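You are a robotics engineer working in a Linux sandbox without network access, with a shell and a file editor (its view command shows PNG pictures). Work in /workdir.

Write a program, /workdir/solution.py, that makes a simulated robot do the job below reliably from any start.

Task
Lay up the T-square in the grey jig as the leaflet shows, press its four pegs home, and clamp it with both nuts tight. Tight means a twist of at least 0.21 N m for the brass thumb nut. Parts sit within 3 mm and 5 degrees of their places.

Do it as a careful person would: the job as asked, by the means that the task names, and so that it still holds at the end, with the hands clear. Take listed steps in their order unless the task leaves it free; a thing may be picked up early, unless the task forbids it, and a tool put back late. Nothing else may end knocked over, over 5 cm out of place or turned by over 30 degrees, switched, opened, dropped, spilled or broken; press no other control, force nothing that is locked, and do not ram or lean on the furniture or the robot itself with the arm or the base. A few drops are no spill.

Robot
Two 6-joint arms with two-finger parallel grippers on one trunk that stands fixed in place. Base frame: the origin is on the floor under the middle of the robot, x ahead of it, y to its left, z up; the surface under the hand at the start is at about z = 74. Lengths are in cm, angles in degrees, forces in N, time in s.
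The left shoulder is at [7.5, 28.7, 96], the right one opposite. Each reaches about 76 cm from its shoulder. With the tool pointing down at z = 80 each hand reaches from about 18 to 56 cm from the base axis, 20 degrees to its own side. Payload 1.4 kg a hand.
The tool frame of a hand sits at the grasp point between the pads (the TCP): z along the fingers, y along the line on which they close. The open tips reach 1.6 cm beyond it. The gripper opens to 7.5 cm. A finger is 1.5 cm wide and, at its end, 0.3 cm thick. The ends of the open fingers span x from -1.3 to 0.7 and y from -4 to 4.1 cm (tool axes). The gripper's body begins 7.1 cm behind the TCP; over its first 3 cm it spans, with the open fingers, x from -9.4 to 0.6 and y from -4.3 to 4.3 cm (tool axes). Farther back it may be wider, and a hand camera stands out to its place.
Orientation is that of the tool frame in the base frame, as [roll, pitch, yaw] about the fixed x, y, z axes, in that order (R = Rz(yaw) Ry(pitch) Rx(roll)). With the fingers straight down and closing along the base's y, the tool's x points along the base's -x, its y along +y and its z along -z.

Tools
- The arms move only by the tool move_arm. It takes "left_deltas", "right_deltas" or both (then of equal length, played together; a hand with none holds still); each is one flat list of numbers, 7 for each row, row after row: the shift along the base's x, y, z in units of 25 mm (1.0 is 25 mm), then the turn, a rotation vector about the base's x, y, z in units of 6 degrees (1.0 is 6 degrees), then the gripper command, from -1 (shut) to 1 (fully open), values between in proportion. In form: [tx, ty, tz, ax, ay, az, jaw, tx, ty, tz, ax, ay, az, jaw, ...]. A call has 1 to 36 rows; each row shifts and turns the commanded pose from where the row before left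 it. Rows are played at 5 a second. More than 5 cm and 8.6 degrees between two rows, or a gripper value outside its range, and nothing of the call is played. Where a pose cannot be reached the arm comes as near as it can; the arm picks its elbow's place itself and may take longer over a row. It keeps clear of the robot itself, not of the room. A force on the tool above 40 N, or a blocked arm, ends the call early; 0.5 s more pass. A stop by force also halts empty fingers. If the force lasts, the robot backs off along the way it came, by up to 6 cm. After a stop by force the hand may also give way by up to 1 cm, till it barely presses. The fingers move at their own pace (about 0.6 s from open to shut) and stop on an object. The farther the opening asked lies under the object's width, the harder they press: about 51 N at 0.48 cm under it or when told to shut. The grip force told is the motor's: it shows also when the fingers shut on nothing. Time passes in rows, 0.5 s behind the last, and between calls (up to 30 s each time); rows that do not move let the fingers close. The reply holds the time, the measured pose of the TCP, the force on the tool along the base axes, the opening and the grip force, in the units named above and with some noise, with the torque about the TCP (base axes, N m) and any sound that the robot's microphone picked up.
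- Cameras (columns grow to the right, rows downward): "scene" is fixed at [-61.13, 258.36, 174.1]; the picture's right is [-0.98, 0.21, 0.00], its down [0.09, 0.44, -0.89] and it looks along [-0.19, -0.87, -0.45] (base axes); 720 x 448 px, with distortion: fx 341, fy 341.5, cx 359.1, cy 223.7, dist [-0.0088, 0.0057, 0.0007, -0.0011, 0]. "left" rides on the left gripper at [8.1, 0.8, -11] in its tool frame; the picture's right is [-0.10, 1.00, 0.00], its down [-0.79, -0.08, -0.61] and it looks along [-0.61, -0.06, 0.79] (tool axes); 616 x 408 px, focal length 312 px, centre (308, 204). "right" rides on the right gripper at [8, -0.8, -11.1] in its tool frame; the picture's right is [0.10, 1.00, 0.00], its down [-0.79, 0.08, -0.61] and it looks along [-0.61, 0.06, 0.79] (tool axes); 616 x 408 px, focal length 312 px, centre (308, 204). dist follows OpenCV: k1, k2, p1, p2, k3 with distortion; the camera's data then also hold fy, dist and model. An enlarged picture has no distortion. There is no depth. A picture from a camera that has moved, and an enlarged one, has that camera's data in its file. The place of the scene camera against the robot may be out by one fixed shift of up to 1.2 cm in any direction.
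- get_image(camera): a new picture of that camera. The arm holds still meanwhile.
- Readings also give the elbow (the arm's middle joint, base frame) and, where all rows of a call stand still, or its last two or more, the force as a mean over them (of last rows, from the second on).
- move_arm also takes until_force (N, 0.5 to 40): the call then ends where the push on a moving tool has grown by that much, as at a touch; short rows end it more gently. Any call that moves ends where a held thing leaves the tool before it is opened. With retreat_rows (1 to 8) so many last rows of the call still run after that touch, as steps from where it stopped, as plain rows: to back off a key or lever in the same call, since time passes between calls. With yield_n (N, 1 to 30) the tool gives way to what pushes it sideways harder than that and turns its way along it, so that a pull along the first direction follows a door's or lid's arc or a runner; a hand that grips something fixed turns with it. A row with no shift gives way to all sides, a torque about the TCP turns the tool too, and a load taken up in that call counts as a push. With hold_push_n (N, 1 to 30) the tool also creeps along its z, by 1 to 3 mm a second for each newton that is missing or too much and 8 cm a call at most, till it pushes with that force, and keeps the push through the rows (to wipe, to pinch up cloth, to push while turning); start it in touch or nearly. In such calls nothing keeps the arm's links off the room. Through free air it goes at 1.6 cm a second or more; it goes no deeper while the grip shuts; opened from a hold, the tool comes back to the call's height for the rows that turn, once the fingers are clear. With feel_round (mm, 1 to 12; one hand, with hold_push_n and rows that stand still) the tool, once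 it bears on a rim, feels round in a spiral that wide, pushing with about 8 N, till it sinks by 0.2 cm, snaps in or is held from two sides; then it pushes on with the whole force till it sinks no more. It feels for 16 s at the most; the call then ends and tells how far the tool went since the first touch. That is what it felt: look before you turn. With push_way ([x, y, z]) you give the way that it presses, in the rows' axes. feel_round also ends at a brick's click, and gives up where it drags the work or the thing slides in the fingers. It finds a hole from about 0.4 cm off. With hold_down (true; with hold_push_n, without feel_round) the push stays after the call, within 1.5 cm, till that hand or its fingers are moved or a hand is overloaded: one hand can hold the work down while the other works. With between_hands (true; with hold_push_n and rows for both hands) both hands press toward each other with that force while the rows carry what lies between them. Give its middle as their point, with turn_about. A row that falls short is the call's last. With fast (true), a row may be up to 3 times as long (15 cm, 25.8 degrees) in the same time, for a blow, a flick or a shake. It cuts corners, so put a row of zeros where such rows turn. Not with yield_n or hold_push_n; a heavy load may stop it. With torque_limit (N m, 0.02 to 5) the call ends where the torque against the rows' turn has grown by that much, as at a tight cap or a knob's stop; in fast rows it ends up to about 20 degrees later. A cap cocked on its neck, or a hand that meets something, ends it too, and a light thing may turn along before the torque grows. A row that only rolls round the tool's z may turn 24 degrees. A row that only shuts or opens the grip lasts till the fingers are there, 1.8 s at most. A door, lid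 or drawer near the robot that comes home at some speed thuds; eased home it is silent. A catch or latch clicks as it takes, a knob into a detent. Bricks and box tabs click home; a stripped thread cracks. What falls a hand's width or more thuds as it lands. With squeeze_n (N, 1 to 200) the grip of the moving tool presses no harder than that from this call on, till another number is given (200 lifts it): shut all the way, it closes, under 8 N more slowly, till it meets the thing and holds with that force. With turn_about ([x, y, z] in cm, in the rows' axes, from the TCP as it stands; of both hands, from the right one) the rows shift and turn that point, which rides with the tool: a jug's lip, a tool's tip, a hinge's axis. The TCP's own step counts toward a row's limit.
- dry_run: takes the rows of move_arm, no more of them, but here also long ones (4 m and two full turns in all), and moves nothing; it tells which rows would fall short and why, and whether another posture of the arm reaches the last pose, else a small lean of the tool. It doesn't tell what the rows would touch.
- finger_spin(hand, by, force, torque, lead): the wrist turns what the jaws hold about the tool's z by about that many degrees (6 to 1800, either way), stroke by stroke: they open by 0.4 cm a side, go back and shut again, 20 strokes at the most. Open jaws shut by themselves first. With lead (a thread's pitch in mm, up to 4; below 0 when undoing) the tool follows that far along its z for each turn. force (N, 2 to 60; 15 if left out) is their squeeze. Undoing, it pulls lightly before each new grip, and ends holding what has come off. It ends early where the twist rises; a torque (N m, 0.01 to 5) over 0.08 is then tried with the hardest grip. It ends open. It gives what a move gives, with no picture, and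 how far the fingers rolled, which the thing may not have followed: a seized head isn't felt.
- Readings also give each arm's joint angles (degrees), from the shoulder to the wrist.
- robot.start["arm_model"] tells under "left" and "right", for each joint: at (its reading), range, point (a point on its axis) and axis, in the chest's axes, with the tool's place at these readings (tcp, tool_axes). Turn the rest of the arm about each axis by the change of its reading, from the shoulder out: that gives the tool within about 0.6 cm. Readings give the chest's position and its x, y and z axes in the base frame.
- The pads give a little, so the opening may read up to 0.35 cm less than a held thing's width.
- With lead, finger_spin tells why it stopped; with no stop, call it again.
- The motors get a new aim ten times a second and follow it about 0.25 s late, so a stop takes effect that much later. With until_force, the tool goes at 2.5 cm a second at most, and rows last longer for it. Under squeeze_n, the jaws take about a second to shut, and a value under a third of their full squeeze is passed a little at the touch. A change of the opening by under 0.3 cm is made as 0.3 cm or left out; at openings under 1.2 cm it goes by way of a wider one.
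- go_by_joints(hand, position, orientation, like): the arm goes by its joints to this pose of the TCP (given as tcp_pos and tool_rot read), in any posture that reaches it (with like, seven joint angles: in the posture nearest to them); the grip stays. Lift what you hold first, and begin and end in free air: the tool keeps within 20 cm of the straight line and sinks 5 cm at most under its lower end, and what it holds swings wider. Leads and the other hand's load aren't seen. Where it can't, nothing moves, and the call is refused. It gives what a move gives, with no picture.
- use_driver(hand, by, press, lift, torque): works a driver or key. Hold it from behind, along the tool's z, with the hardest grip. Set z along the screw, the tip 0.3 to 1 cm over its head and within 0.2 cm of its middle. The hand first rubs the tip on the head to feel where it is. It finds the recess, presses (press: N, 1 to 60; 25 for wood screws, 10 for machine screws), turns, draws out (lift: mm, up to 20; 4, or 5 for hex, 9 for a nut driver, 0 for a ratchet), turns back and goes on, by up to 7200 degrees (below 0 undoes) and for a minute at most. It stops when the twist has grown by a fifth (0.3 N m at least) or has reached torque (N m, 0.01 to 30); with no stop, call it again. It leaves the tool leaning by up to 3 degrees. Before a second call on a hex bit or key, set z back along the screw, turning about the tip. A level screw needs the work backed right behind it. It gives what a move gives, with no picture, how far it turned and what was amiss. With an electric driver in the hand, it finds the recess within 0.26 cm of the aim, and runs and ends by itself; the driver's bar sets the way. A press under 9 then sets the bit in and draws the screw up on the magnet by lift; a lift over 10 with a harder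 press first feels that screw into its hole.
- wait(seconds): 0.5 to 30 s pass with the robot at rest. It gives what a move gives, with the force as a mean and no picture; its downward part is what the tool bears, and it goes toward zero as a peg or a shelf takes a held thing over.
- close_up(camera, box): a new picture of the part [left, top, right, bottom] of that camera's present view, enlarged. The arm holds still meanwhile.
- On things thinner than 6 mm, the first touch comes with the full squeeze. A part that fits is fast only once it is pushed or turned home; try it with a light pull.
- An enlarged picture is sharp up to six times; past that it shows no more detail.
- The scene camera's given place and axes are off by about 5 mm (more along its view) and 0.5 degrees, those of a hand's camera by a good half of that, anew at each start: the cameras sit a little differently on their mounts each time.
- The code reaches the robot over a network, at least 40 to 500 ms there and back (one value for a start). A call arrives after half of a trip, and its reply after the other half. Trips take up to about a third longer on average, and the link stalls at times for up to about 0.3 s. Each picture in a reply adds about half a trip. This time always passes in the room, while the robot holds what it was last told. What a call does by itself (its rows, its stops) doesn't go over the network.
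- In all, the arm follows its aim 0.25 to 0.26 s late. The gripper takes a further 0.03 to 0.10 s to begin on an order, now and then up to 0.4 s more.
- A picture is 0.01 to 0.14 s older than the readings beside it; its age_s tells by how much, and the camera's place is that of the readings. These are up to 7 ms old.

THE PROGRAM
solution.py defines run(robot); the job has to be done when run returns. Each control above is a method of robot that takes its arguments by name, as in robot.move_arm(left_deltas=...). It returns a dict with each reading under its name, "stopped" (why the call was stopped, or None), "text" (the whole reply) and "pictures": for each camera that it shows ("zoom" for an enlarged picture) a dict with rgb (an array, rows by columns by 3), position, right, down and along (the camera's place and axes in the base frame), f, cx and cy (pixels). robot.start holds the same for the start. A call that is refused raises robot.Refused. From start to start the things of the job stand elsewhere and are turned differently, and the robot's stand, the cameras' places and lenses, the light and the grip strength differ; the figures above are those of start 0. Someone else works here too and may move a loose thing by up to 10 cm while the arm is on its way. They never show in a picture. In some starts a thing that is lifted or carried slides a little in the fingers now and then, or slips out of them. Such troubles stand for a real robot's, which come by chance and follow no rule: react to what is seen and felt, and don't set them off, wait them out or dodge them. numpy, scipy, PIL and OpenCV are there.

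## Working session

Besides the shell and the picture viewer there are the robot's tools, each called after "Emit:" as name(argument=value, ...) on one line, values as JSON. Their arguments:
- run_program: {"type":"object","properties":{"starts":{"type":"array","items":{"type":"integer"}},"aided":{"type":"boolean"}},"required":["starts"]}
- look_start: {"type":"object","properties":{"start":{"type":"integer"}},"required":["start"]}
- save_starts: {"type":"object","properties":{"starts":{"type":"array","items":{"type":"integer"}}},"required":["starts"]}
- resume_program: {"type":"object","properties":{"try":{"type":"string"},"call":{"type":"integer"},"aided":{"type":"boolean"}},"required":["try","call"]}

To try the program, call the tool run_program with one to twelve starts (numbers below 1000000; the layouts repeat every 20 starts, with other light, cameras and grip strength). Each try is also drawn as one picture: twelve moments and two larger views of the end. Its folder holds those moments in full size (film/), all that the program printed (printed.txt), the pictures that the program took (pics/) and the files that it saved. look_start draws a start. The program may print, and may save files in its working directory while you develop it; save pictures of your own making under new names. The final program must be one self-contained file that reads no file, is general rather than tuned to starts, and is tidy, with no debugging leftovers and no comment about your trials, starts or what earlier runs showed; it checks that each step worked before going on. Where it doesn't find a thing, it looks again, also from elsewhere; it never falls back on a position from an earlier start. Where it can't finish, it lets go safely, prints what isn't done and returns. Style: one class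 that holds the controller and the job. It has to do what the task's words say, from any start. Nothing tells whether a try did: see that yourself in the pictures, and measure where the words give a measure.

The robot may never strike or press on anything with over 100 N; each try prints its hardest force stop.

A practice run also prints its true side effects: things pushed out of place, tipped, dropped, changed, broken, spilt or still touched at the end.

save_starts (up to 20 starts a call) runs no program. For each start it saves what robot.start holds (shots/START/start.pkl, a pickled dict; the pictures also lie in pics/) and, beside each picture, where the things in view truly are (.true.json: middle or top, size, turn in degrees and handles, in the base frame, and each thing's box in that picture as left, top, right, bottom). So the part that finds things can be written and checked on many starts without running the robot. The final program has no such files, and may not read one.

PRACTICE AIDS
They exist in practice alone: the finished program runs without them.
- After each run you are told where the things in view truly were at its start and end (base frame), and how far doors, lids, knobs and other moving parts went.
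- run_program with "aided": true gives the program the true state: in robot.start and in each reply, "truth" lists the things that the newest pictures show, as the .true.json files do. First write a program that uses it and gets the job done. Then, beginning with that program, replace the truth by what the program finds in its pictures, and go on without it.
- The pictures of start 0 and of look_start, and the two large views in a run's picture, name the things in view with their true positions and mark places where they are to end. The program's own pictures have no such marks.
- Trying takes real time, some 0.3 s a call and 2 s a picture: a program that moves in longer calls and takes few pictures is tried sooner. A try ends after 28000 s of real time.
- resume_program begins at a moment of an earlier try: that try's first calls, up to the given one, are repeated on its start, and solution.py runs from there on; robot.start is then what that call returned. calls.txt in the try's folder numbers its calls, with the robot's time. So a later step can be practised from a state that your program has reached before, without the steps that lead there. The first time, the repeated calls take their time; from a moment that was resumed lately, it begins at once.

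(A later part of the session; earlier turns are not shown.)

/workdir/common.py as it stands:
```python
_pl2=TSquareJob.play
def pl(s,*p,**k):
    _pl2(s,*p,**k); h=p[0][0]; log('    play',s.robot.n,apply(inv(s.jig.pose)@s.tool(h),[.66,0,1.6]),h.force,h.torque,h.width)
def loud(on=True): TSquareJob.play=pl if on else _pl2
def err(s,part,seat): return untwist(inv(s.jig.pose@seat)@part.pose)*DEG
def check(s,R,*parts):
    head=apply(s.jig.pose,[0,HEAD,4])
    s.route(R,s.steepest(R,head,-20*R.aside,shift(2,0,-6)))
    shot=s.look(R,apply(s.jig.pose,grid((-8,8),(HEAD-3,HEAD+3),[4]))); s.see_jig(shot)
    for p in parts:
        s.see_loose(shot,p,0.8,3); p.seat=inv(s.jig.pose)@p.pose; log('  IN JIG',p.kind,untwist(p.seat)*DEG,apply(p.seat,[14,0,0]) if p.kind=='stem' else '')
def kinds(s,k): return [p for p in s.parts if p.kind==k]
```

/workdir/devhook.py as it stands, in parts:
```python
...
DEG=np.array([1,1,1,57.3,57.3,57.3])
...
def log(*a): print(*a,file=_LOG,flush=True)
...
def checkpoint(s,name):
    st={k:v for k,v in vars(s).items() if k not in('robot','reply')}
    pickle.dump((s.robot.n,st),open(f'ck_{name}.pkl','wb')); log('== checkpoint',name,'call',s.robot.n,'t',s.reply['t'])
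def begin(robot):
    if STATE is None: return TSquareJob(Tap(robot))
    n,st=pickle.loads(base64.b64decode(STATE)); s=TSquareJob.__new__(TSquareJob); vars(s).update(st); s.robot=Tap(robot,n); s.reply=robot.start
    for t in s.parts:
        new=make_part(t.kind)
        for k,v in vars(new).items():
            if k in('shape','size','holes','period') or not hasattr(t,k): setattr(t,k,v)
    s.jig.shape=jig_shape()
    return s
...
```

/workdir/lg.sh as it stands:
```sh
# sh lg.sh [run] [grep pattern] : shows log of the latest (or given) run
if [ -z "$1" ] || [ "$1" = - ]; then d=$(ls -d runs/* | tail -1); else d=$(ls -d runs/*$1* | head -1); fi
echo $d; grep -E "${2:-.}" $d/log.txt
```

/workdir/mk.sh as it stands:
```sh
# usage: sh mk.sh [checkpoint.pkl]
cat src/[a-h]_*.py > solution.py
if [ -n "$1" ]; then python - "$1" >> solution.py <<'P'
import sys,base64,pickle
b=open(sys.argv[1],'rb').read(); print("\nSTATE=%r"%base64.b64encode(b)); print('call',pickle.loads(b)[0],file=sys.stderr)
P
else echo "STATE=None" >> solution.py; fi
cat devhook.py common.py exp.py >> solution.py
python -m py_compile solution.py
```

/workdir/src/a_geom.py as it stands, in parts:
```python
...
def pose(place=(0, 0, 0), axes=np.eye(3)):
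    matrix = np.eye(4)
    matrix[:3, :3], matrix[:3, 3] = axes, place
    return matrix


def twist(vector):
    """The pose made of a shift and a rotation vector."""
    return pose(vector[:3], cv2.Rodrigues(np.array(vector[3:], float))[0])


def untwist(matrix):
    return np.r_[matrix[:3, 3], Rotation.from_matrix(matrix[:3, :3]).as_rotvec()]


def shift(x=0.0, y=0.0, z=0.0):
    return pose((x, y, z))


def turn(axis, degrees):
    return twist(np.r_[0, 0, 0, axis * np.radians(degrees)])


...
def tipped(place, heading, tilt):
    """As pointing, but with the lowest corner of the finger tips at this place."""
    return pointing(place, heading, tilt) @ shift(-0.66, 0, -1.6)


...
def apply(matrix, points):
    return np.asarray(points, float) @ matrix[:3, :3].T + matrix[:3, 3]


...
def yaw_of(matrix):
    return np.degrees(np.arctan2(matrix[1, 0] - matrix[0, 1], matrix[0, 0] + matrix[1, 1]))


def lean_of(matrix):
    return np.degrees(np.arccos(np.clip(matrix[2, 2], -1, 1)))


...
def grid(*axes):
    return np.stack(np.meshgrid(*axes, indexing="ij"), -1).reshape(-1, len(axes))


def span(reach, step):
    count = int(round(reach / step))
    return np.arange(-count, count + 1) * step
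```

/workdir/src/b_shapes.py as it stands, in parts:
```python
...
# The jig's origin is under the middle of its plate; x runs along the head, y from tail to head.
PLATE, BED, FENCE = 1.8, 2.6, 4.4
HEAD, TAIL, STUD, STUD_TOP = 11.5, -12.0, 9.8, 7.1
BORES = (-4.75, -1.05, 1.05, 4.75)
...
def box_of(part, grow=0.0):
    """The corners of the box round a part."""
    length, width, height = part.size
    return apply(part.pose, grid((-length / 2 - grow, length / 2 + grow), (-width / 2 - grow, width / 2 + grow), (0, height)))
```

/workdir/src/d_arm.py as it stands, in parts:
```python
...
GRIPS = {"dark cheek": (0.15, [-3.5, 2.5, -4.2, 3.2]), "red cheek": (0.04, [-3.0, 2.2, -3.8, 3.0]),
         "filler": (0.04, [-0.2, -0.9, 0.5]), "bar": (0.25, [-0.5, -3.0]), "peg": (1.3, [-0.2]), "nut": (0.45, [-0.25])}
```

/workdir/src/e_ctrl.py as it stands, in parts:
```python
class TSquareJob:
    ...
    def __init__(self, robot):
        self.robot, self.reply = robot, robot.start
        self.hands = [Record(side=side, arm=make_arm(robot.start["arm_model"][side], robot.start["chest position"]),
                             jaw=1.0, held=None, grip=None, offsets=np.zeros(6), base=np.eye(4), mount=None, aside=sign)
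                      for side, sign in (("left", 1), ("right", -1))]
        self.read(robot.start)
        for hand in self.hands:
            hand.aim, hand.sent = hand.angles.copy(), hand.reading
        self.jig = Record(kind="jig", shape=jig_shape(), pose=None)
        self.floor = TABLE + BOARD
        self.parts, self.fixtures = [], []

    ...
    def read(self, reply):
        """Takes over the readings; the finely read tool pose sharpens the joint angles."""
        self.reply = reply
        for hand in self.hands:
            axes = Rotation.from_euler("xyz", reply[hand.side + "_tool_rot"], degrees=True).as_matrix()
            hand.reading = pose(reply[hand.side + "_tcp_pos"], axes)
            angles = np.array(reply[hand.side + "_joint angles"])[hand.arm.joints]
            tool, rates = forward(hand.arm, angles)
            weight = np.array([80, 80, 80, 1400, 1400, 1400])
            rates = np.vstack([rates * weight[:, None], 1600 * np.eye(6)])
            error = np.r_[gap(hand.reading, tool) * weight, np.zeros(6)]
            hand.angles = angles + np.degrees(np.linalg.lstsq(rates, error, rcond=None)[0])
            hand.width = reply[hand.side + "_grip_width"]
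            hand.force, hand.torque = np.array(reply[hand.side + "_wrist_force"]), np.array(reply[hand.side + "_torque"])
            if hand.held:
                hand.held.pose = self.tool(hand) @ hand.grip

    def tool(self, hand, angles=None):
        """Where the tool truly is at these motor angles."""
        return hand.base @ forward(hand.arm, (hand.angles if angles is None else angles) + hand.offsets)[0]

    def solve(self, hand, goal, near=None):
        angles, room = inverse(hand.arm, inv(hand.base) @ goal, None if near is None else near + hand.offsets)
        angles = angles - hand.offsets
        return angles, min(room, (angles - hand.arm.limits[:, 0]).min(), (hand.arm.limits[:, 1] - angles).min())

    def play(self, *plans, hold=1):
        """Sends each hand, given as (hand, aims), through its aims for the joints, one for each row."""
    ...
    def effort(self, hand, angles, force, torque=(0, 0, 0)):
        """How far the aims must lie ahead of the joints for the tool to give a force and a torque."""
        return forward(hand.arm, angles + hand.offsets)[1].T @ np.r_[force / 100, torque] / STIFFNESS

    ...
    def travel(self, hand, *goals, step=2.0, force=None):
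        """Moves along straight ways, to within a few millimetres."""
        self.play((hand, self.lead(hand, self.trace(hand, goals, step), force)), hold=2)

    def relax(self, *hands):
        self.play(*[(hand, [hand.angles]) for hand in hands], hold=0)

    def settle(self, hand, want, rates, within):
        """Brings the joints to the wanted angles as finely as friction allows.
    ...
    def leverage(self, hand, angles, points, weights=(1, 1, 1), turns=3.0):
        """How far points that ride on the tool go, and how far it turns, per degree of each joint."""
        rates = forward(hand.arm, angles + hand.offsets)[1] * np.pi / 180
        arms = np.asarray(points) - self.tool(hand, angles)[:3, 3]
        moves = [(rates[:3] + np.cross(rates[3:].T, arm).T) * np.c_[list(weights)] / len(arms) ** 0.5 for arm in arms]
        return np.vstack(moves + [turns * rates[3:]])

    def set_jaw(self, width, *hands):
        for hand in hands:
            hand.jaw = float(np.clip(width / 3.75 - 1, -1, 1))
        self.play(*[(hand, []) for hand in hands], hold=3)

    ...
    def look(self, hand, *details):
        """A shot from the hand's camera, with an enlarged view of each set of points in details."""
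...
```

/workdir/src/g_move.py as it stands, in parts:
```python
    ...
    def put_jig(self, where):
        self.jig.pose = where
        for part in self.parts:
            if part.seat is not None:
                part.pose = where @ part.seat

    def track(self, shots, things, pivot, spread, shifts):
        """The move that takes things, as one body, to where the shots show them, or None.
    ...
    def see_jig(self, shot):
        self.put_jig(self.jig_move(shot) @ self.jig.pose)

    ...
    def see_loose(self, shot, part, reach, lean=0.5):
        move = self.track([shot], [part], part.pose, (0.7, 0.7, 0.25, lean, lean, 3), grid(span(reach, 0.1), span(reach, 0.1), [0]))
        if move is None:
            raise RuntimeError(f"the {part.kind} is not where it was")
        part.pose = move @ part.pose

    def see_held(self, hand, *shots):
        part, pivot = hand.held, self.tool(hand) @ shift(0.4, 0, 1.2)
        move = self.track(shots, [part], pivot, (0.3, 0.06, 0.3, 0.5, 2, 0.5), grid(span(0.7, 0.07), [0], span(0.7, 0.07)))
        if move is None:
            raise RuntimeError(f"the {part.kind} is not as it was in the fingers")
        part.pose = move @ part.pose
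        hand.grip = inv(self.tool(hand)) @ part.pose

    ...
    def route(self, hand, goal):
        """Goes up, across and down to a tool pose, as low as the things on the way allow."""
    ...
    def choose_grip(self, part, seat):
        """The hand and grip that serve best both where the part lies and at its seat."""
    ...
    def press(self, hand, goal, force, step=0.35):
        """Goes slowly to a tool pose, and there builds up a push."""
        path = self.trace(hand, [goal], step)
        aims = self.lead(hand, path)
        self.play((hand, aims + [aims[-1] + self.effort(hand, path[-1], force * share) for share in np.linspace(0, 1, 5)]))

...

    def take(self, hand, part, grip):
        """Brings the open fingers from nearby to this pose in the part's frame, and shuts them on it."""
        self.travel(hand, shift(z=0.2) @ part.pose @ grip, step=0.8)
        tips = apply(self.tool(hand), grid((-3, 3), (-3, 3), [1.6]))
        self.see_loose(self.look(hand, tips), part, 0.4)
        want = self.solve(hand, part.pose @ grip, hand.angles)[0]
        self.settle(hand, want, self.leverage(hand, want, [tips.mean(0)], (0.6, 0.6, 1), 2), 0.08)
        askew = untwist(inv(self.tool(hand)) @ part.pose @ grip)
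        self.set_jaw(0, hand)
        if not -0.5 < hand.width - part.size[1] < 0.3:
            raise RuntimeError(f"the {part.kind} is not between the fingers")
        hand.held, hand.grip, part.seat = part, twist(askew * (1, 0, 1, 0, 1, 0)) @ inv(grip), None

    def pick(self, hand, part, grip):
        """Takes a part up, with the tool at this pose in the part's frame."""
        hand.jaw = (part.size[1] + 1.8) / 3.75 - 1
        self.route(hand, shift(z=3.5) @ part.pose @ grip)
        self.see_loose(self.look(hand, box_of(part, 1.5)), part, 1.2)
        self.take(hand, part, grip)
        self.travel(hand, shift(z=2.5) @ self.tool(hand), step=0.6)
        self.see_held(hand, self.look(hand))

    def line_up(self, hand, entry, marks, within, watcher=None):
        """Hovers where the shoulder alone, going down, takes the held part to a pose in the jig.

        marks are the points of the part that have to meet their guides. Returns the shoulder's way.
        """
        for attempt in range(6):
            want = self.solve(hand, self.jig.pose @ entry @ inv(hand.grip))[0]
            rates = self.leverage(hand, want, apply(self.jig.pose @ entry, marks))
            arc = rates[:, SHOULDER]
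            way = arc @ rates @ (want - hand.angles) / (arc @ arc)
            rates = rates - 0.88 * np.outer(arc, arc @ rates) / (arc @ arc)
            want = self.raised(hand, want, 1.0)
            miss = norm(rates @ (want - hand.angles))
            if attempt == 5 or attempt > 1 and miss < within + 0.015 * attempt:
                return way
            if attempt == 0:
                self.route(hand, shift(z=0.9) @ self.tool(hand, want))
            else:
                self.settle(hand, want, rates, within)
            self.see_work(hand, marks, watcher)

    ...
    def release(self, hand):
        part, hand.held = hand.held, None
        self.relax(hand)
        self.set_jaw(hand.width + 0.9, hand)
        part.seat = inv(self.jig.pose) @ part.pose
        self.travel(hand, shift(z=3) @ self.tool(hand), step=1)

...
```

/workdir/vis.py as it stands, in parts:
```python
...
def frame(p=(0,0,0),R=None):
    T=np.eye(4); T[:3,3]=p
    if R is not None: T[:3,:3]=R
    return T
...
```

View /workdir/v/a.png

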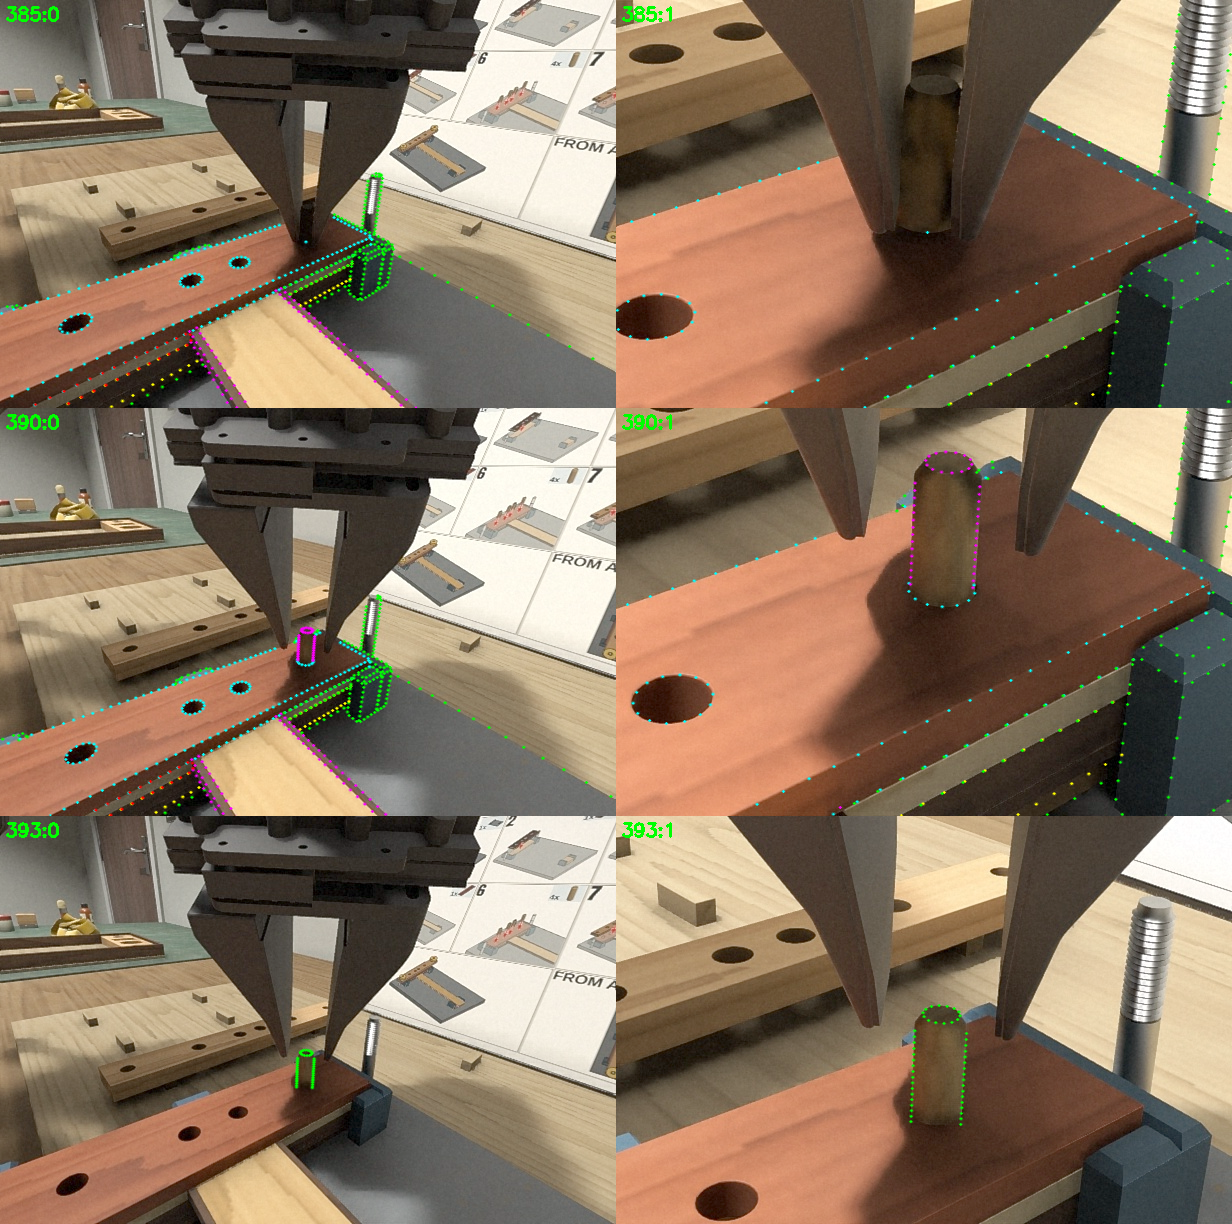

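```bash
cd /workdir; python - <<'P'
import re
s=open('src/g_move.py').read()
old=s[s.index("    def take(self"):s.index("    def line_up(")]
new='''    def take(self, hand, part, grip):
        """Brings the open fingers from close by to this pose in the part's frame, and shuts them on it."""
        want = self.solve(hand, part.pose @ grip, hand.angles)[0]
        self.settle(hand, want, self.leverage(hand, want, apply(part.pose @ grip, [(0, 0, 1.6)]), (0.6, 0.6, 1), 2), 0.08)
        askew = untwist(inv(self.tool(hand)) @ part.pose @ grip)
        self.set_jaw(0, hand)
        if not -0.5 < hand.width - part.size[1] < 0.3:
            raise RuntimeError(f"the {part.kind} is not between the fingers")
        hand.held, hand.grip, part.seat = part, twist(askew * (1, 0, 1, 0, 1, 0)) @ inv(grip), None

    def pick(self, hand, part, grip):
        """Takes a part up, with the tool at this pose in the part's frame."""
        hand.jaw = (part.size[1] + 1.8) / 3.75 - 1
        self.route(hand, shift(z=3.5) @ part.pose @ grip)
        self.see_loose(self.look(hand, box_of(part, 1.5)), part, 1.2)
        self.travel(hand, shift(z=0.2) @ part.pose @ grip, step=0.8)
        self.see_loose(self.look(hand, apply(self.tool(hand), grid((-3, 3), (-3, 3), [1.6]))), part, 0.4)
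        self.take(hand, part, grip)
        self.travel(hand, shift(z=2.5) @ self.tool(hand), step=0.6)
        self.see_held(hand, self.look(hand))

'''
open('src/g_move.py','w').write(s.replace(old,new))
P
cat > exp.py <<'P'
def height(s,hand,p,seat):
    shot=s.look(hand,box_of(p,1)); p.seat=None; p.pose=s.jig.pose@shift(z=0.5)@seat; s.see_jig(shot); p.pose=s.jig.pose@shift(z=0.5)@seat
    m=s.track([shot],[p],p.pose,(.03,.03,1,.3,.3,.1),grid([0],[0],span(1,.03))); p.pose=m@p.pose; log('seat err',err(s,p,seat))
def run(robot):
    s=begin(robot); L,R=s.hands; hand=R
    p=sorted(kinds(s,'peg'),key=lambda p:norm((p.pose-s.tool(R))[:3,3]))[0]
    seat=shift(4.75,HEAD,BED)@turn(Z,45); grip=tipped((-.2,0,2.15),0,30)
    loud()
    p.pose=s.jig.pose@shift(z=0.92)@seat
    s.take(hand,p,grip); log('grip',hand.width,untwist(hand.grip@grip)*DEG)
    checkpoint(s,'regrip')
    for F in (4,8,12,16,20,24,28):
        s.play((hand,[hand.angles+s.effort(hand,hand.angles,-F*Z)]),hold=3)
        if F in (16,28): s.look(L,box_of(p,2))
    s.relax(hand)
    s.release(hand); loud(False)
    height(s,hand,p,seat)
    p.seat=seat; s.put_jig(s.jig.pose)
    checkpoint(s,f'peg_in1')
P
sh mk.sh runs/031_start7/ck_peg_half4.75.pkl
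```

```text
call 387
```

Emit:
resume_program(try="031_start7", call=387)

```text
start 7: the program ran to its end; ended at 670 s after 22 calls; force stops 0; side effects: ts jig was pushed out of place; picture: runs/032_start7/film.png
truly, at the start (base frame, cm): dark head cheek middle [54.5, 24.0, 76.3], turned -90.0 degrees; long stem middle [70.9, -6.5, 76.0], turned -90.0 degrees; red head cheek middle [54.5, 32.0, 76.1], turned -90.0 degrees; clamping bar middle [57.5, 16.2, 76.4], turned -90.0 degrees; filler block middle [67.5, -29.0, 76.0], turned -90.0 degrees; filler block middle [67.5, -37.0, 76.0], turned -90.0 degrees; brass thumb nut middle [49.5, -29.0, 75.6], turned -90.0 degrees; brass thumb nut middle [49.5, -37.0, 75.6], turned -90.0 degrees; birch peg middle [58.0, -27.5, 76.3], turned -90.0 degrees; birch peg middle [58.0, -32.0, 76.3], turned -90.0 degrees; birch peg middle [58.0, -36.5, 76.3], turned -90.0 degrees; birch peg middle [58.0, -41.0, 76.3], turned -90.0 degrees; squaring jig middle [54.3, -6.5, 78.4], turned -90.0 degrees; square board middle [58.5, -5.0, 74.9], turned -90.0 degrees
truly, at the end (base frame, cm): dark head cheek middle [48.1, 4.9, 78.0], turned -94.0 degrees; long stem middle [47.2, -7.2, 78.7], turned -94.0 degrees; red head cheek middle [48.1, 4.9, 79.2], turned -94.0 degrees; clamping bar middle [57.5, 16.2, 76.4], turned -90.0 degrees; filler block middle [52.8, 4.6, 78.7], turned -94.0 degrees; filler block middle [43.3, 5.3, 78.7], turned -94.0 degrees; brass thumb nut middle [49.5, -29.0, 75.6], turned -90.0 degrees; birch peg middle [52.8, 4.6, 79.2], turned -60.0 degrees; birch peg middle [58.0, -32.0, 76.3], turned -90.0 degrees; birch peg middle [58.0, -36.5, 76.3], turned -90.0 degrees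; birch peg middle [58.0, -41.0, 76.3], turned -90.0 degrees; squaring jig middle [47.2, -6.5, 78.4], turned -94.0 degrees; square board middle [58.5, -5.0, 74.9], turned -90.0 degrees; square leaflet middle [85.9, -0.2, 87.3], turned -90.0 degrees
```

```bash
cd /workdir; sh lg.sh; cat show.py; ls runs/032_start7/pics; python show.py 032_start7 0:6 2 1
```

```text
runs/032_start7
    play 388 [ 4.47 11.14  5.16] [-1.5 -1.  -0.6] [ 0.01 -0.01 -0.01] 1.77
    play 389 [ 4.45 11.17  5.17] [-2.1 -1.4 -0.1] [ 0.02 -0.02 -0.04] 1.77
    play 390 [ 4.33 11.14  5.27] [-2.  -0.8 -0.5] [ 0.01 -0.01 -0.02] 1.77
    play 391 [ 4.6  11.32  5.6 ] [-1.8 -1.1  0.1] [ 0.02 -0.04  0.05] 1.77
    play 392 [ 4.71 11.25  5.63] [-1.7 -0.6 -0.1] [-0.01  0.03  0.01] 0.64
grip 0.64 [-0.07  0.   -0.04  0.    0.32  0.  ]
== checkpoint regrip call 392 t 651.6
    play 393 [ 4.64 11.21  5.5 ] [-3.4 -2.   2.5] [ 0.02 -0.05 -0.02] 0.64
    play 394 [ 4.56 11.15  5.3 ] [-2.  -2.5  5.3] [ 0.04 -0.02 -0.01] 0.64
    play 395 [ 4.57 11.1   4.88] [-1.5 -0.7  9.1] [ 0.03 -0.07  0.01] 0.64
   [snd] 396 ['heard: snap']
    play 396 [ 4.46 11.01  4.42] [-2.3 -0.5 14.2] [ 0.07 -0.06  0.  ] 0.64
    play 399 [ 4.38 11.    4.28] [-1.5  0.2 20.5] [ 0.04  0.01 -0.01] 0.64
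    play 400 [ 4.18 10.85  3.97] [-1.3 -0.8 23.6] [ 0.03 -0.04  0.  ] 0.64
    play 401 [ 4.03 10.71  3.28] [-2.4 -1.5 25.8] [ 0.08 -0.08  0.01] 0.64
    play 404 [ 4.76 11.23  4.75] [-3.5 -2.6  1.9] [-0.01 -0.05  0.01] 0.64
    play 405 [ 4.8  11.24  4.85] [-1.6 -1.7  0.7] [ 0.04 -0.04  0.01] 0.64
    play 406 [ 4.82 11.24  4.87] [-0.7 -1.2 -0.1] [-0.03  0.01 -0.03] 1.54
    play 407 [ 4.9  11.34  7.92] [ 2.5  2.1 -0.8] [-0.01 -0.02  0.01] 1.54
   see [409] r jig 0.78/2 [ 0.09 -0.11 -0.09 -0.26  0.37 -0.23]
   see [409] r peg 0.65/6 [-0.01 -0.01 -0.2   0.04 -0.04  0.  ]
seat err [-0.01 -0.01  0.3   0.04 -0.04  0.  ]
== checkpoint peg_in1 call 409 t 669.2
import cv2,numpy as np,pickle,sys,glob,os
def sheet(ims,cols,out,scale=1):
    h,w=ims[0].shape[:2]; h=int(h*scale);w=int(w*scale)
    ims=[cv2.resize(i,(w,h),interpolation=cv2.INTER_AREA) for i in ims]
    while len(ims)%cols: ims.append(ims[0]*0)
    cv2.imwrite(out,np.vstack([np.hstack(ims[i:i+cols]) for i in range(0,len(ims),cols)]))
if __name__=='__main__':
    d=glob.glob(f'runs/{int(sys.argv[1]):03d}_*')[0]
    fs=sorted(glob.glob(d+'/pics/*.png'),key=lambda f:int(os.path.basename(f).split('_')[0]))[3:]
    fs=eval('fs['+sys.argv[2]+']')
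    ims=[]
    for f in fs:
        im=cv2.imread(f)
        if im.shape[1]==616: im=cv2.rotate(im,cv2.ROTATE_180)
        cv2.putText(im,os.path.basename(f)[:-4],(5,25),0,.8,(0,255,0),2); ims.append(im)
    sheet(ims,int(sys.argv[3]),'v/a.png',float(sys.argv[4]))
458_left.json
458_left.png
459_zoom.json
459_zoom.png
463_left.json
463_left.png
464_zoom.json
464_zoom.png
470_right.json
470_right.png
471_zoom.json
471_zoom.pngTraceback (most recent call last):
  File "/workdir/show.py", line 8, in <module>
    d=glob.glob(f'runs/{int(sys.argv[1]):03d}_*')[0]
                        ~~~^^^^^^^^^^^^^
ValueError: invalid literal for int() with base 10: '032_start7'
```

View /workdir/v/a.png

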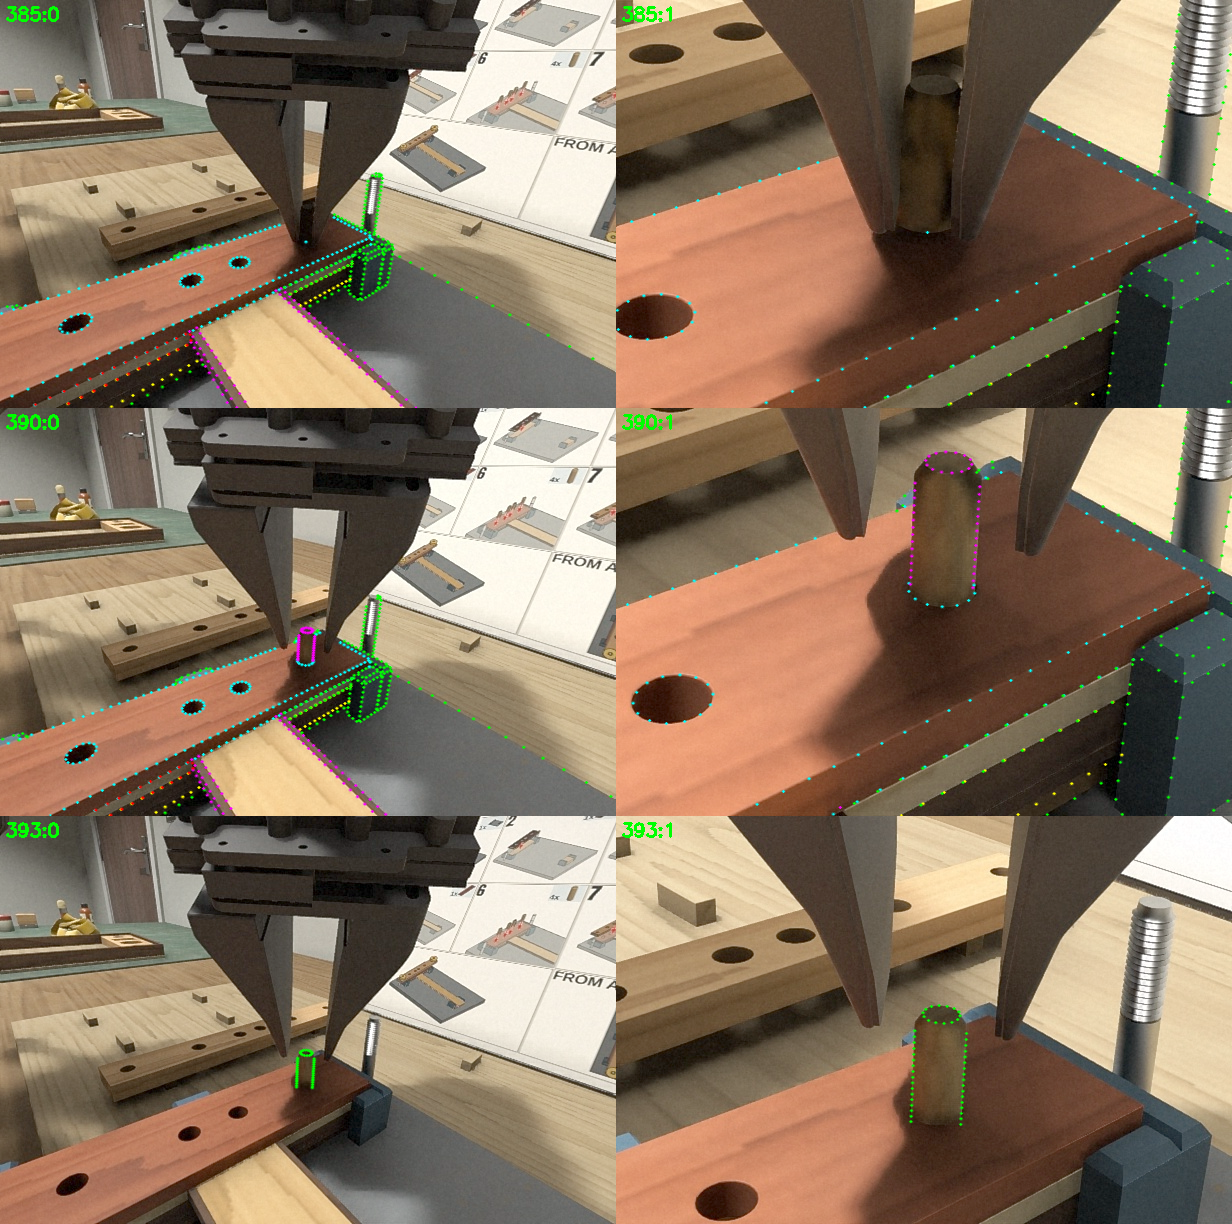

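```bash
cd /workdir; sed -i "s/\[3:\]$//" show.py; python show.py 32 0:6 2 1
```

```text
(no output)
```

View /workdir/v/a.png

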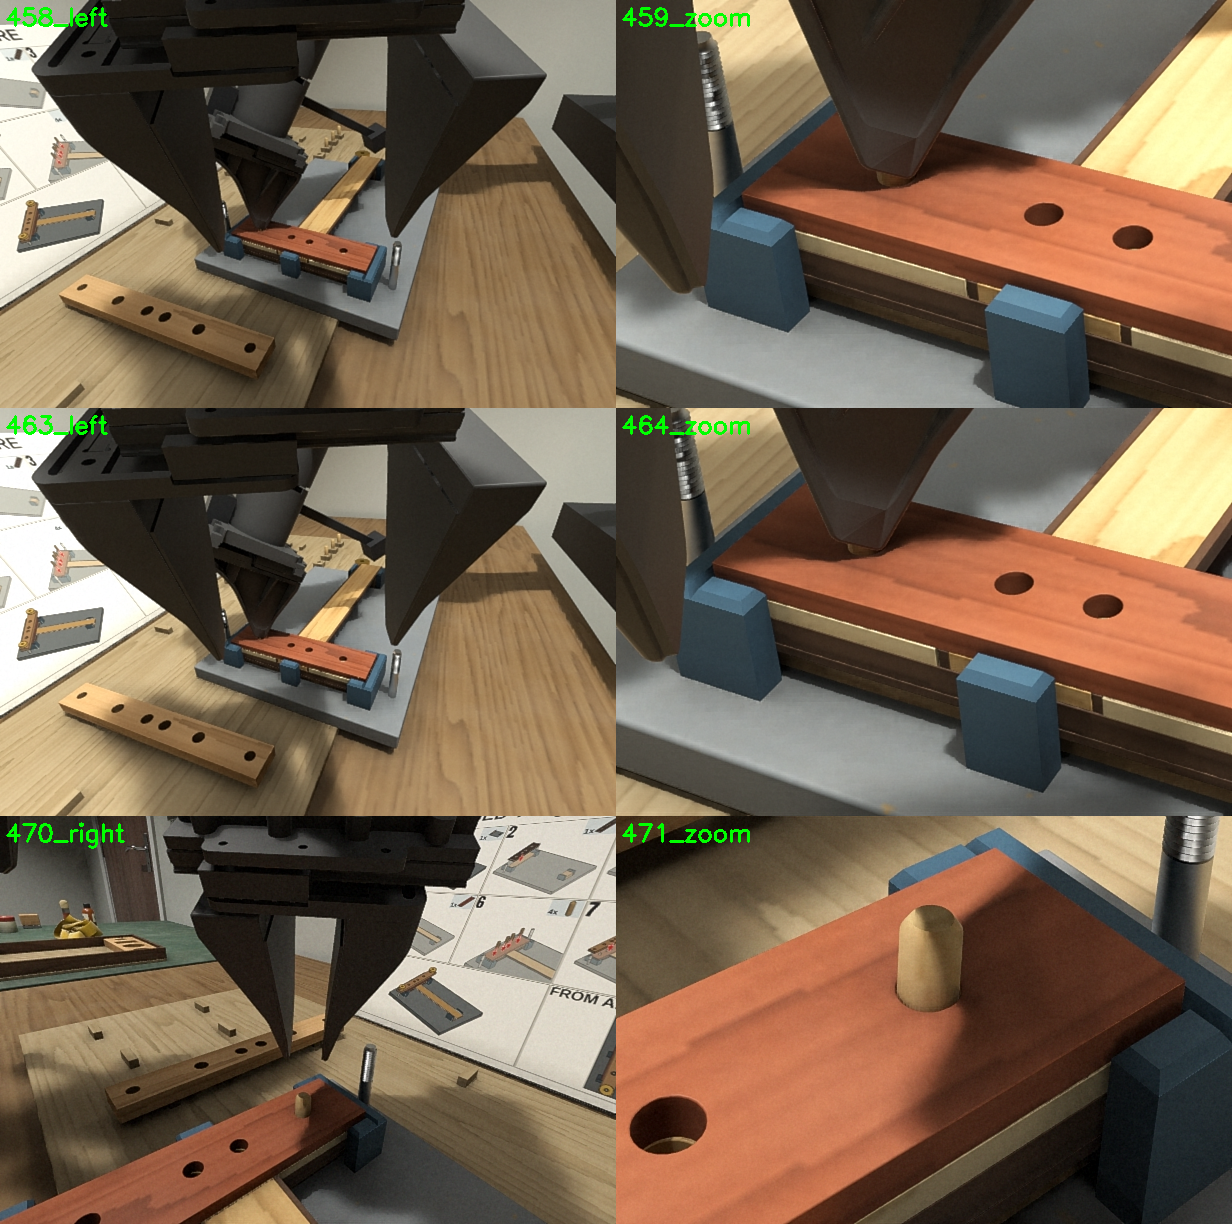

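```bash
cd /workdir
python - <<'P'
s=open('src/e_ctrl.py').read()
s=s.replace("        self.robot, self.reply = robot, robot.start\n","        self.robot, self.reply, self.sounds = robot, robot.start, []\n")
s=s.replace("""        self.reply = reply
        for hand""","""        self.reply = reply
        self.sounds += [row for row in reply["text"].splitlines() if row.startswith("heard")]
        for hand""")
open('src/e_ctrl.py','w').write(s)
s=open('src/b_shapes.py').read()
s=s.replace("PLATE, BED, FENCE = 1.8, 2.6, 4.4\n","PLATE, BED, FENCE, STACK = 1.8, 2.6, 4.4, 4.65\n")
open('src/b_shapes.py','w').write(s)
s=open('src/d_arm.py').read()
s=s.replace('"peg": (1.3, [-0.2])','"peg": (2.0, [-0.25])')
open('src/d_arm.py','w').write(s)
s=open('devhook.py').read()
s=s.replace("s.reply=robot.start\n","s.reply=robot.start; s.sounds=[]\n")
open('devhook.py','w').write(s)
P
cat > exp.py <<'P'
def height(s,hand,p,seat):
    shot=s.look(hand,box_of(p,1)); p.seat=None; p.pose=s.jig.pose@shift(z=0.5)@seat; s.see_jig(shot); p.pose=s.jig.pose@shift(z=0.5)@seat
    m=s.track([shot],[p],p.pose,(.03,.03,1,.3,.3,.1),grid([0],[0],span(1,.03))); p.pose=m@p.pose; log('seat err',err(s,p,seat))
def run(robot):
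    s=begin(robot); L,R=s.hands; hand=R
    for p in kinds(s,'peg'):
        if p.seat is not None: p.seat=shift(4.75,HEAD,2.85)
    s.put_jig(s.jig.pose)
    pegs=sorted([p for p in kinds(s,'peg') if p.seat is None],key=lambda p:-p.pose[1,3])
    O=np.array([(0,0,0.)])
    for p,b in zip(pegs,BORES[2::-1]):
        seat=shift(b,HEAD,2.85)
        merit,hand,grip,t1,t2=s.choose_grip(p,shift(z=0.3)@seat); log(b,merit,hand.side,grip[:3,3],180-lean_of(grip),yaw_of(t1),yaw_of(t2))
        p.pose=p.pose@t1; seat=seat@t2
        s.pick(hand,p,grip); log('grip',hand.width,untwist(hand.grip@grip)*DEG)
        way=s.line_up(hand,shift(z=1.75)@seat,O,0.04,L); log('grip',hand.width,untwist(hand.grip@grip)*DEG)
        checkpoint(s,f'peg_up{b}')
        loud()
        s.dip(hand,way,0.8)
        s.see_jig(s.look(hand,box_of(p,2))); log('seat err',err(s,p,seat))
        if err(s,p,seat)[2]>1.6: break
        s.press(hand,s.jig.pose@shift(z=0.6)@seat@inv(hand.grip),-3*Z,0.25)
        s.sounds=[]
        for F in (7,11,15,19,23):
            s.play((hand,[hand.angles+s.effort(hand,hand.angles,-F*Z)]),hold=3)
            if s.sounds: break
        log(s.sounds,list(s.reply))
        s.release(hand); loud(False)
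        height(s,hand,p,seat)
        p.seat=seat; s.put_jig(s.jig.pose)
        checkpoint(s,f'peg_in{b}')
P
sh mk.sh runs/032_start7/ck_peg_in1.pkl
```

```text
call 409
```

Emit:
resume_program(try="032_start7", call=409)

```text
start 7: the program ran to its end; ended at 979 s after 202 calls; force stops 0; side effects: ts jig was pushed out of place; picture: runs/033_start7/film.png
truly, at the start (base frame, cm): dark head cheek middle [54.5, 24.0, 76.3], turned -90.0 degrees; long stem middle [70.9, -6.5, 76.0], turned -90.0 degrees; red head cheek middle [54.5, 32.0, 76.1], turned -90.0 degrees; clamping bar middle [57.5, 16.2, 76.4], turned -90.0 degrees; filler block middle [67.5, -29.0, 76.0], turned -90.0 degrees; filler block middle [67.5, -37.0, 76.0], turned -90.0 degrees; brass thumb nut middle [49.5, -29.0, 75.6], turned -90.0 degrees; brass thumb nut middle [49.5, -37.0, 75.6], turned -90.0 degrees; birch peg middle [58.0, -27.5, 76.3], turned -90.0 degrees; birch peg middle [58.0, -32.0, 76.3], turned -90.0 degrees; birch peg middle [58.0, -36.5, 76.3], turned -90.0 degrees; birch peg middle [58.0, -41.0, 76.3], turned -90.0 degrees; squaring jig middle [54.3, -6.5, 78.4], turned -90.0 degrees; square board middle [58.5, -5.0, 74.9], turned -90.0 degrees
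truly, at the end (base frame, cm): dark head cheek middle [48.0, 4.9, 78.0], turned -94.0 degrees; long stem middle [47.1, -7.2, 78.7], turned -94.0 degrees; red head cheek middle [48.0, 4.9, 79.2], turned -94.0 degrees; clamping bar middle [57.5, 16.2, 76.4], turned -90.0 degrees; filler block middle [52.8, 4.5, 78.7], turned -94.0 degrees; filler block middle [43.3, 5.2, 78.7], turned -94.0 degrees; birch peg middle [52.8, 4.5, 79.2], turned -60.0 degrees; birch peg middle [49.1, 4.8, 79.2], turned -85.0 degrees; birch peg middle [47.0, 5.0, 79.2], turned -84.0 degrees; birch peg middle [43.3, 5.2, 79.2], turned -9.0 degrees; squaring jig middle [47.2, -6.6, 78.4], turned -94.0 degrees; square board middle [58.5, -5.0, 74.9], turned -90.0 degrees; square leaflet middle [85.9, -0.2, 87.3], turned -90.0 degrees
```

```bash
cd /workdir; sh lg.sh
```

```text
runs/033_start7
1.05 0.9037701136710328 right [-0.36  0.    3.73] 26.0 0.0 14.999999999999998
   see [412] r peg 0.70/6 [-0.3   0.06  0.45 -0.24  0.    0.01]
   see [415] r peg 0.77/2 [-0.2   0.11 -0.15 -0.1   0.01  0.01]
   see [421] r peg 0.75/2 [-0.17 -0.09  0.12  0.21 -0.54 -0.07]
  pick calls 409-421 21s
grip 0.64 [-0.15 -0.09  0.1   0.21 -1.2  -0.07]
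   see [424] r jig 0.80/2 [-0.01  0.02  0.09  0.36 -0.44  0.02]
   see [426] l jig 0.76/2 [ 0.03  0.15 -0.01 -0.87  0.45  0.18]
   see [426, 424] l peg 0.76/2 [-0.14  0.03  0.27  0.33 -0.45 -0.17]
   see [437] r jig 0.81/2 [ 0.09 -0.07  0.07  0.03 -0.15 -0.12]
   see [439] l jig 0.77/2 [-0.07  0.24 -0.1  -0.86  0.6   0.28]
   see [439, 437] l peg 0.76/2 [-0.    0.03  0.03  0.28 -0.4  -0.15]
   see [448] r jig 0.81/2 [-0.04  0.06 -0.03  0.03  0.01  0.05]
   see [450] l jig 0.77/2 [-0.02  0.16 -0.05 -0.97  0.59  0.25]
   see [450, 448] l peg 0.79/2 [ 0.01  0.03 -0.01 -0.06 -0.06  0.  ]
  line_up calls 421-450 40s 1.0495603964104538
grip 0.64 [-0.26  0.01  0.38  0.76 -2.1  -0.4 ]
== checkpoint peg_up1.05 call 450 t 731.1
    play 451 [ 0.29 11.17  5.98] [-1.9  0.   1. ] [0.02 0.01 0.03] 0.64
   see [453] r jig 0.81/2 [-0.03 -0.11 -0.08 -0.32  0.05 -0.05]
seat err [-0.13 -0.06  0.98 -0.02  1.5  -0.02]
    play 454 [ 0.18 11.43  5.73] [2.1 1.9 1.8] [0.   0.01 0.  ] 0.64
    play 455 [ 0.18 11.3   5.54] [-3.  -2.3  4.1] [ 0.02 -0.06  0.03] 0.64
    play 456 [ 0.14 11.25  5.32] [-0.3 -1.3  8.1] [ 0.   -0.1  -0.01] 0.64
   [snd] 457 ['heard: snap']
    play 457 [ 0.04 11.16  4.8 ] [-2.1 -1.6 11.9] [ 0.04 -0.1  -0.02] 0.64
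['heard: snap'] ['stopped', 'text', 't', 'left_tcp_pos', 'left_tool_rot', 'left_wrist_force', 'left_mean force', 'left_torque', 'left_grip_width', 'left_finger_force', 'left_joint angles', 'left_elbow', 'right_tcp_pos', 'right_tool_rot', 'right_wrist_force', 'right_mean force', 'right_torque', 'right_grip_width', 'right_finger_force', 'right_joint angles', 'right_elbow', "right joints allow a turn about the tool's z of", 'chest position', 'chest axes', 'head pan, tilt', 'heard', 'pictures']
    play 458 [ 0.27 11.25  5.13] [-1.5 -2.7 -0.7] [-0.01 -0.01 -0.01] 0.64
    play 459 [ 0.26 11.33  5.22] [0.7 0.2 0.6] [ 0.01  0.01 -0.03] 1.54
    play 460 [ 0.22 11.15  7.8 ] [-0.6 -0.6 -1.5] [ 0.   -0.02 -0.02] 1.54
   see [462] r jig 0.81/2 [0.04 0.05 0.21 0.14 0.12 0.09]
   see [462] r peg 0.64/6 [-0.01 -0.01 -0.48  0.1  -0.06  0.  ]
seat err [-0.01 -0.01  0.02  0.1  -0.06  0.  ]
== checkpoint peg_in1.05 call 462 t 748.7
-1.05 0.9298220117505027 right [-0.24  0.    3.73] 22.0 0.0 14.999999999999998
   see [465] r peg 0.67/6 [-0.22  0.03  0.44 -0.19  0.    0.04]
   see [468] r peg 0.78/2 [-0.23  0.06 -0.09  0.05  0.04  0.01]
   see [481] r peg 0.65/6 [-0.18 -0.08  0.14  0.17 -0.76 -0.04]
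  pick calls 462-481 36s
grip 0.64 [-0.21 -0.08  0.    0.17 -2.26 -0.04]
   see [484] r jig 0.80/2 [-0.04 -0.09 -0.13  0.1  -0.02 -0.08]
   see [486] l jig 0.78/2 [ 0.03  0.29 -0.1  -0.73  0.22  0.55]
   see [486, 484] l peg 0.76/2 [-0.1   0.04  0.16  0.14  0.06 -0.08]
   see [498] r jig 0.81/2 [-0.03  0.02 -0.05 -0.06 -0.01  0.09]
   see [500] l jig 0.78/2 [ 0.06  0.28 -0.05 -0.71  0.26  0.44]
   see [500, 498] l peg 0.76/2 [-0.    0.02 -0.01  0.12  0.1  -0.06]
   see [512] r jig 0.80/2 [ 0.01  0.01  0.09 -0.11  0.01 -0.04]
   see [514] l jig 0.78/2 [ 0.06  0.25 -0.13 -0.68  0.22  0.41]
   see [514, 512] l peg 0.76/2 [-0.02  0.03  0.05 -0.1  -0.03  0.01]
   see [522] r jig 0.80/2 [-0.05 -0.01 -0.05  0.06  0.04  0.02]
   see [524] l jig 0.78/2 [ 0.11  0.25 -0.08 -0.77  0.2   0.41]
   see [524, 522] l peg 0.77/2 [ 0.01  0.   -0.02 -0.01 -0.17  0.  ]
  line_up calls 481-524 64s 1.2958684916757697
grip 0.64 [-0.33  0.03  0.18  0.32 -2.3  -0.17]
== checkpoint peg_up-1.05 call 524 t 849.3
    play 525 [-1.72 11.32  5.81] [-1.8 -1.1 -0.5] [-0.03 -0.04  0.01] 0.64
   see [527] r jig 0.81/2 [ 0.03  0.02 -0.02 -0.16  0.03 -0.04]
seat err [-0.08 -0.05  0.92 -1.05  1.07 -0.03]
    play 528 [-1.69 11.3   5.55] [3.4 2.3 2.9] [-0.04  0.03 -0.01] 0.64
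    play 529 [-1.79 11.23  5.38] [-2.7 -2.1  3.5] [ 0.03 -0.06 -0.02] 0.64
    play 530 [-1.82 11.24  5.15] [-2.1 -2.1  8.8] [ 0.06 -0.05 -0.02] 0.64
   [snd] 531 ['heard: snap']
    play 531 [-1.92 11.22  4.65] [-1.6 -1.7 11.9] [ 0.04 -0.08  0.  ] 0.64
['heard: snap'] ['stopped', 'text', 't', 'left_tcp_pos', 'left_tool_rot', 'left_wrist_force', 'left_mean force', 'left_torque', 'left_grip_width', 'left_finger_force', 'left_joint angles', 'left_elbow', 'right_tcp_pos', 'right_tool_rot', 'right_wrist_force', 'right_mean force', 'right_torque', 'right_grip_width', 'right_finger_force', 'right_joint angles', 'right_elbow', "right joints allow a turn about the tool's z of", 'chest position', 'chest axes', 'head pan, tilt', 'heard', 'pictures']
    play 532 [-1.79 11.32  4.97] [-2.7 -3.1 -0.8] [ 0.   -0.03  0.02] 0.64
    play 533 [-1.76 11.36  5.11] [ 0.8  0.8 -0.3] [0.04 0.01 0.02] 1.54
    play 534 [-1.75 11.34  8.02] [ 0.1 -1.  -1.8] [ 0.07 -0.04  0.01] 1.54
   see [536] r jig 0.80/2 [0.02 0.08 0.19 0.11 0.   0.14]
   see [536] r peg 0.67/6 [-0.01 -0.01 -0.44  0.04 -0.04  0.  ]
seat err [-0.01 -0.01  0.06  0.04 -0.04  0.  ]
== checkpoint peg_in-1.05 call 536 t 866.6
-4.75 0.9591386212117032 right [-0.12  0.    3.73] 18.0 0.0 90.0
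   see [539] r peg 0.68/6 [-0.41 -0.08  0.47 -0.23  0.01  0.02]
   see [542] r peg 0.80/2 [-0.26  0.05 -0.03 -0.14  0.04 -0.04]
   see [548] r peg 0.70/6 [-0.12 -0.03  0.05  0.08 -0.66 -0.02]
  pick calls 536-548 22s
grip 0.64 [-0.07 -0.03  0.04  0.08 -1.97 -0.02]
   see [551] r jig 0.79/2 [ 0.01 -0.06 -0.09  0.13  0.33 -0.11]
   see [553] l jig 0.80/2 [ 0.07  0.09 -0.22 -0.93 -0.08  0.15]
   see [553, 551] l peg 0.80/2 [-0.25  0.04  0.38  0.07  1.02 -0.04]
   see [560] r jig 0.80/2 [-0.05  0.01 -0.1  -0.02 -0.02 -0.03]
   see [562] l jig 0.79/2 [ 0.12  0.08 -0.13 -0.84 -0.09  0.23]
   see [562, 560] l peg 0.79/2 [-0.03  0.01  0.02  0.01  0.41 -0.02]
   see [574] r jig 0.79/2 [ 0.02  0.01  0.02  0.06 -0.02  0.01]
   see [576] l jig 0.79/2 [ 0.11  0.08 -0.15 -0.9  -0.07  0.26]
   see [576, 574] l peg 0.79/2 [-0.01  0.01  0.01 -0.06  0.11  0.  ]
   see [588] r jig 0.80/2 [ 0.02 -0.01 -0.01 -0.01 -0.03 -0.05]
   see [590] l jig 0.80/2 [ 0.09  0.09 -0.12 -0.9  -0.02  0.25]
   see [590, 588] l peg 0.75/2 [-0.02  0.    0.05  0.24  2.32 -0.09]
   see [597] r jig 0.80/2 [-0.1   0.09 -0.01 -0.08  0.    0.16]
   see [599] l jig 0.80/2 [ 0.21 -0.01 -0.11 -0.82 -0.05  0.13]
   see [599, 597] l peg 0.79/2 [ 0.01  0.   -0.04 -0.09 -1.87  0.03]
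  line_up calls 548-599 73s 1.1772407476800497
grip 0.64 [-0.4   0.03  0.48  0.25  0.01 -0.13]
== checkpoint peg_up-4.75 call 599 t 961.9
    play 600 [-4.75 10.59  5.93] [-3.3 -1.5  0.7] [ 0.04 -0.01  0.03] 0.64
   see [602] r jig 0.79/2 [-0.03 -0.07 -0.05  0.08  0.21 -0.08]
seat err [-0.02  0.07  0.79  1.3  -1.09  0.22]
    play 603 [-4.84 10.75  5.67] [0.6 0.5 4. ] [0.02 0.04 0.05] 0.64
    play 604 [-4.82 10.68  5.63] [-1.9 -0.8  5.2] [-0.01 -0.01  0.01] 0.64
    play 605 [-4.84 10.66  5.49] [-0.6 -0.2  9. ] [ 0.07  0.   -0.02] 0.64
   [snd] 606 ['heard: snap']
    play 606 [-4.84 10.57  4.92] [-1.2 -0.5 12.7] [ 0.04 -0.01 -0.01] 0.64
['heard: snap'] ['stopped', 'text', 't', 'left_tcp_pos', 'left_tool_rot', 'left_wrist_force', 'left_mean force', 'left_torque', 'left_grip_width', 'left_finger_force', 'left_joint angles', 'left_elbow', 'right_tcp_pos', 'right_tool_rot', 'right_wrist_force', 'right_mean force', 'right_torque', 'right_grip_width', 'right_finger_force', 'right_joint angles', 'right_elbow', "right joints allow a turn about the tool's z of", 'chest position', 'chest axes', 'head pan, tilt', 'heard', 'pictures']
    play 607 [-4.77 10.75  5.16] [-2.1 -2.   2.2] [0.02 0.03 0.  ] 0.64
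    play 608 [-4.8  10.63  5.18] [-3.1 -2.4  0.2] [ 0.02 -0.01 -0.01] 1.54
    play 609 [-4.88 10.53  7.81] [-0.2  0.1 -0.8] [ 0.   -0.04  0.  ] 1.54
   see [611] r jig 0.78/2 [ 0.09  0.05  0.16  0.13 -0.27  0.01]
   see [611] r peg 0.69/6 [-0.01  0.   -0.52 -0.06 -0.06 -0.  ]
seat err [-0.01  0.   -0.02 -0.06 -0.06 -0.  ]
== checkpoint peg_in-4.75 call 611 t 978.6
```

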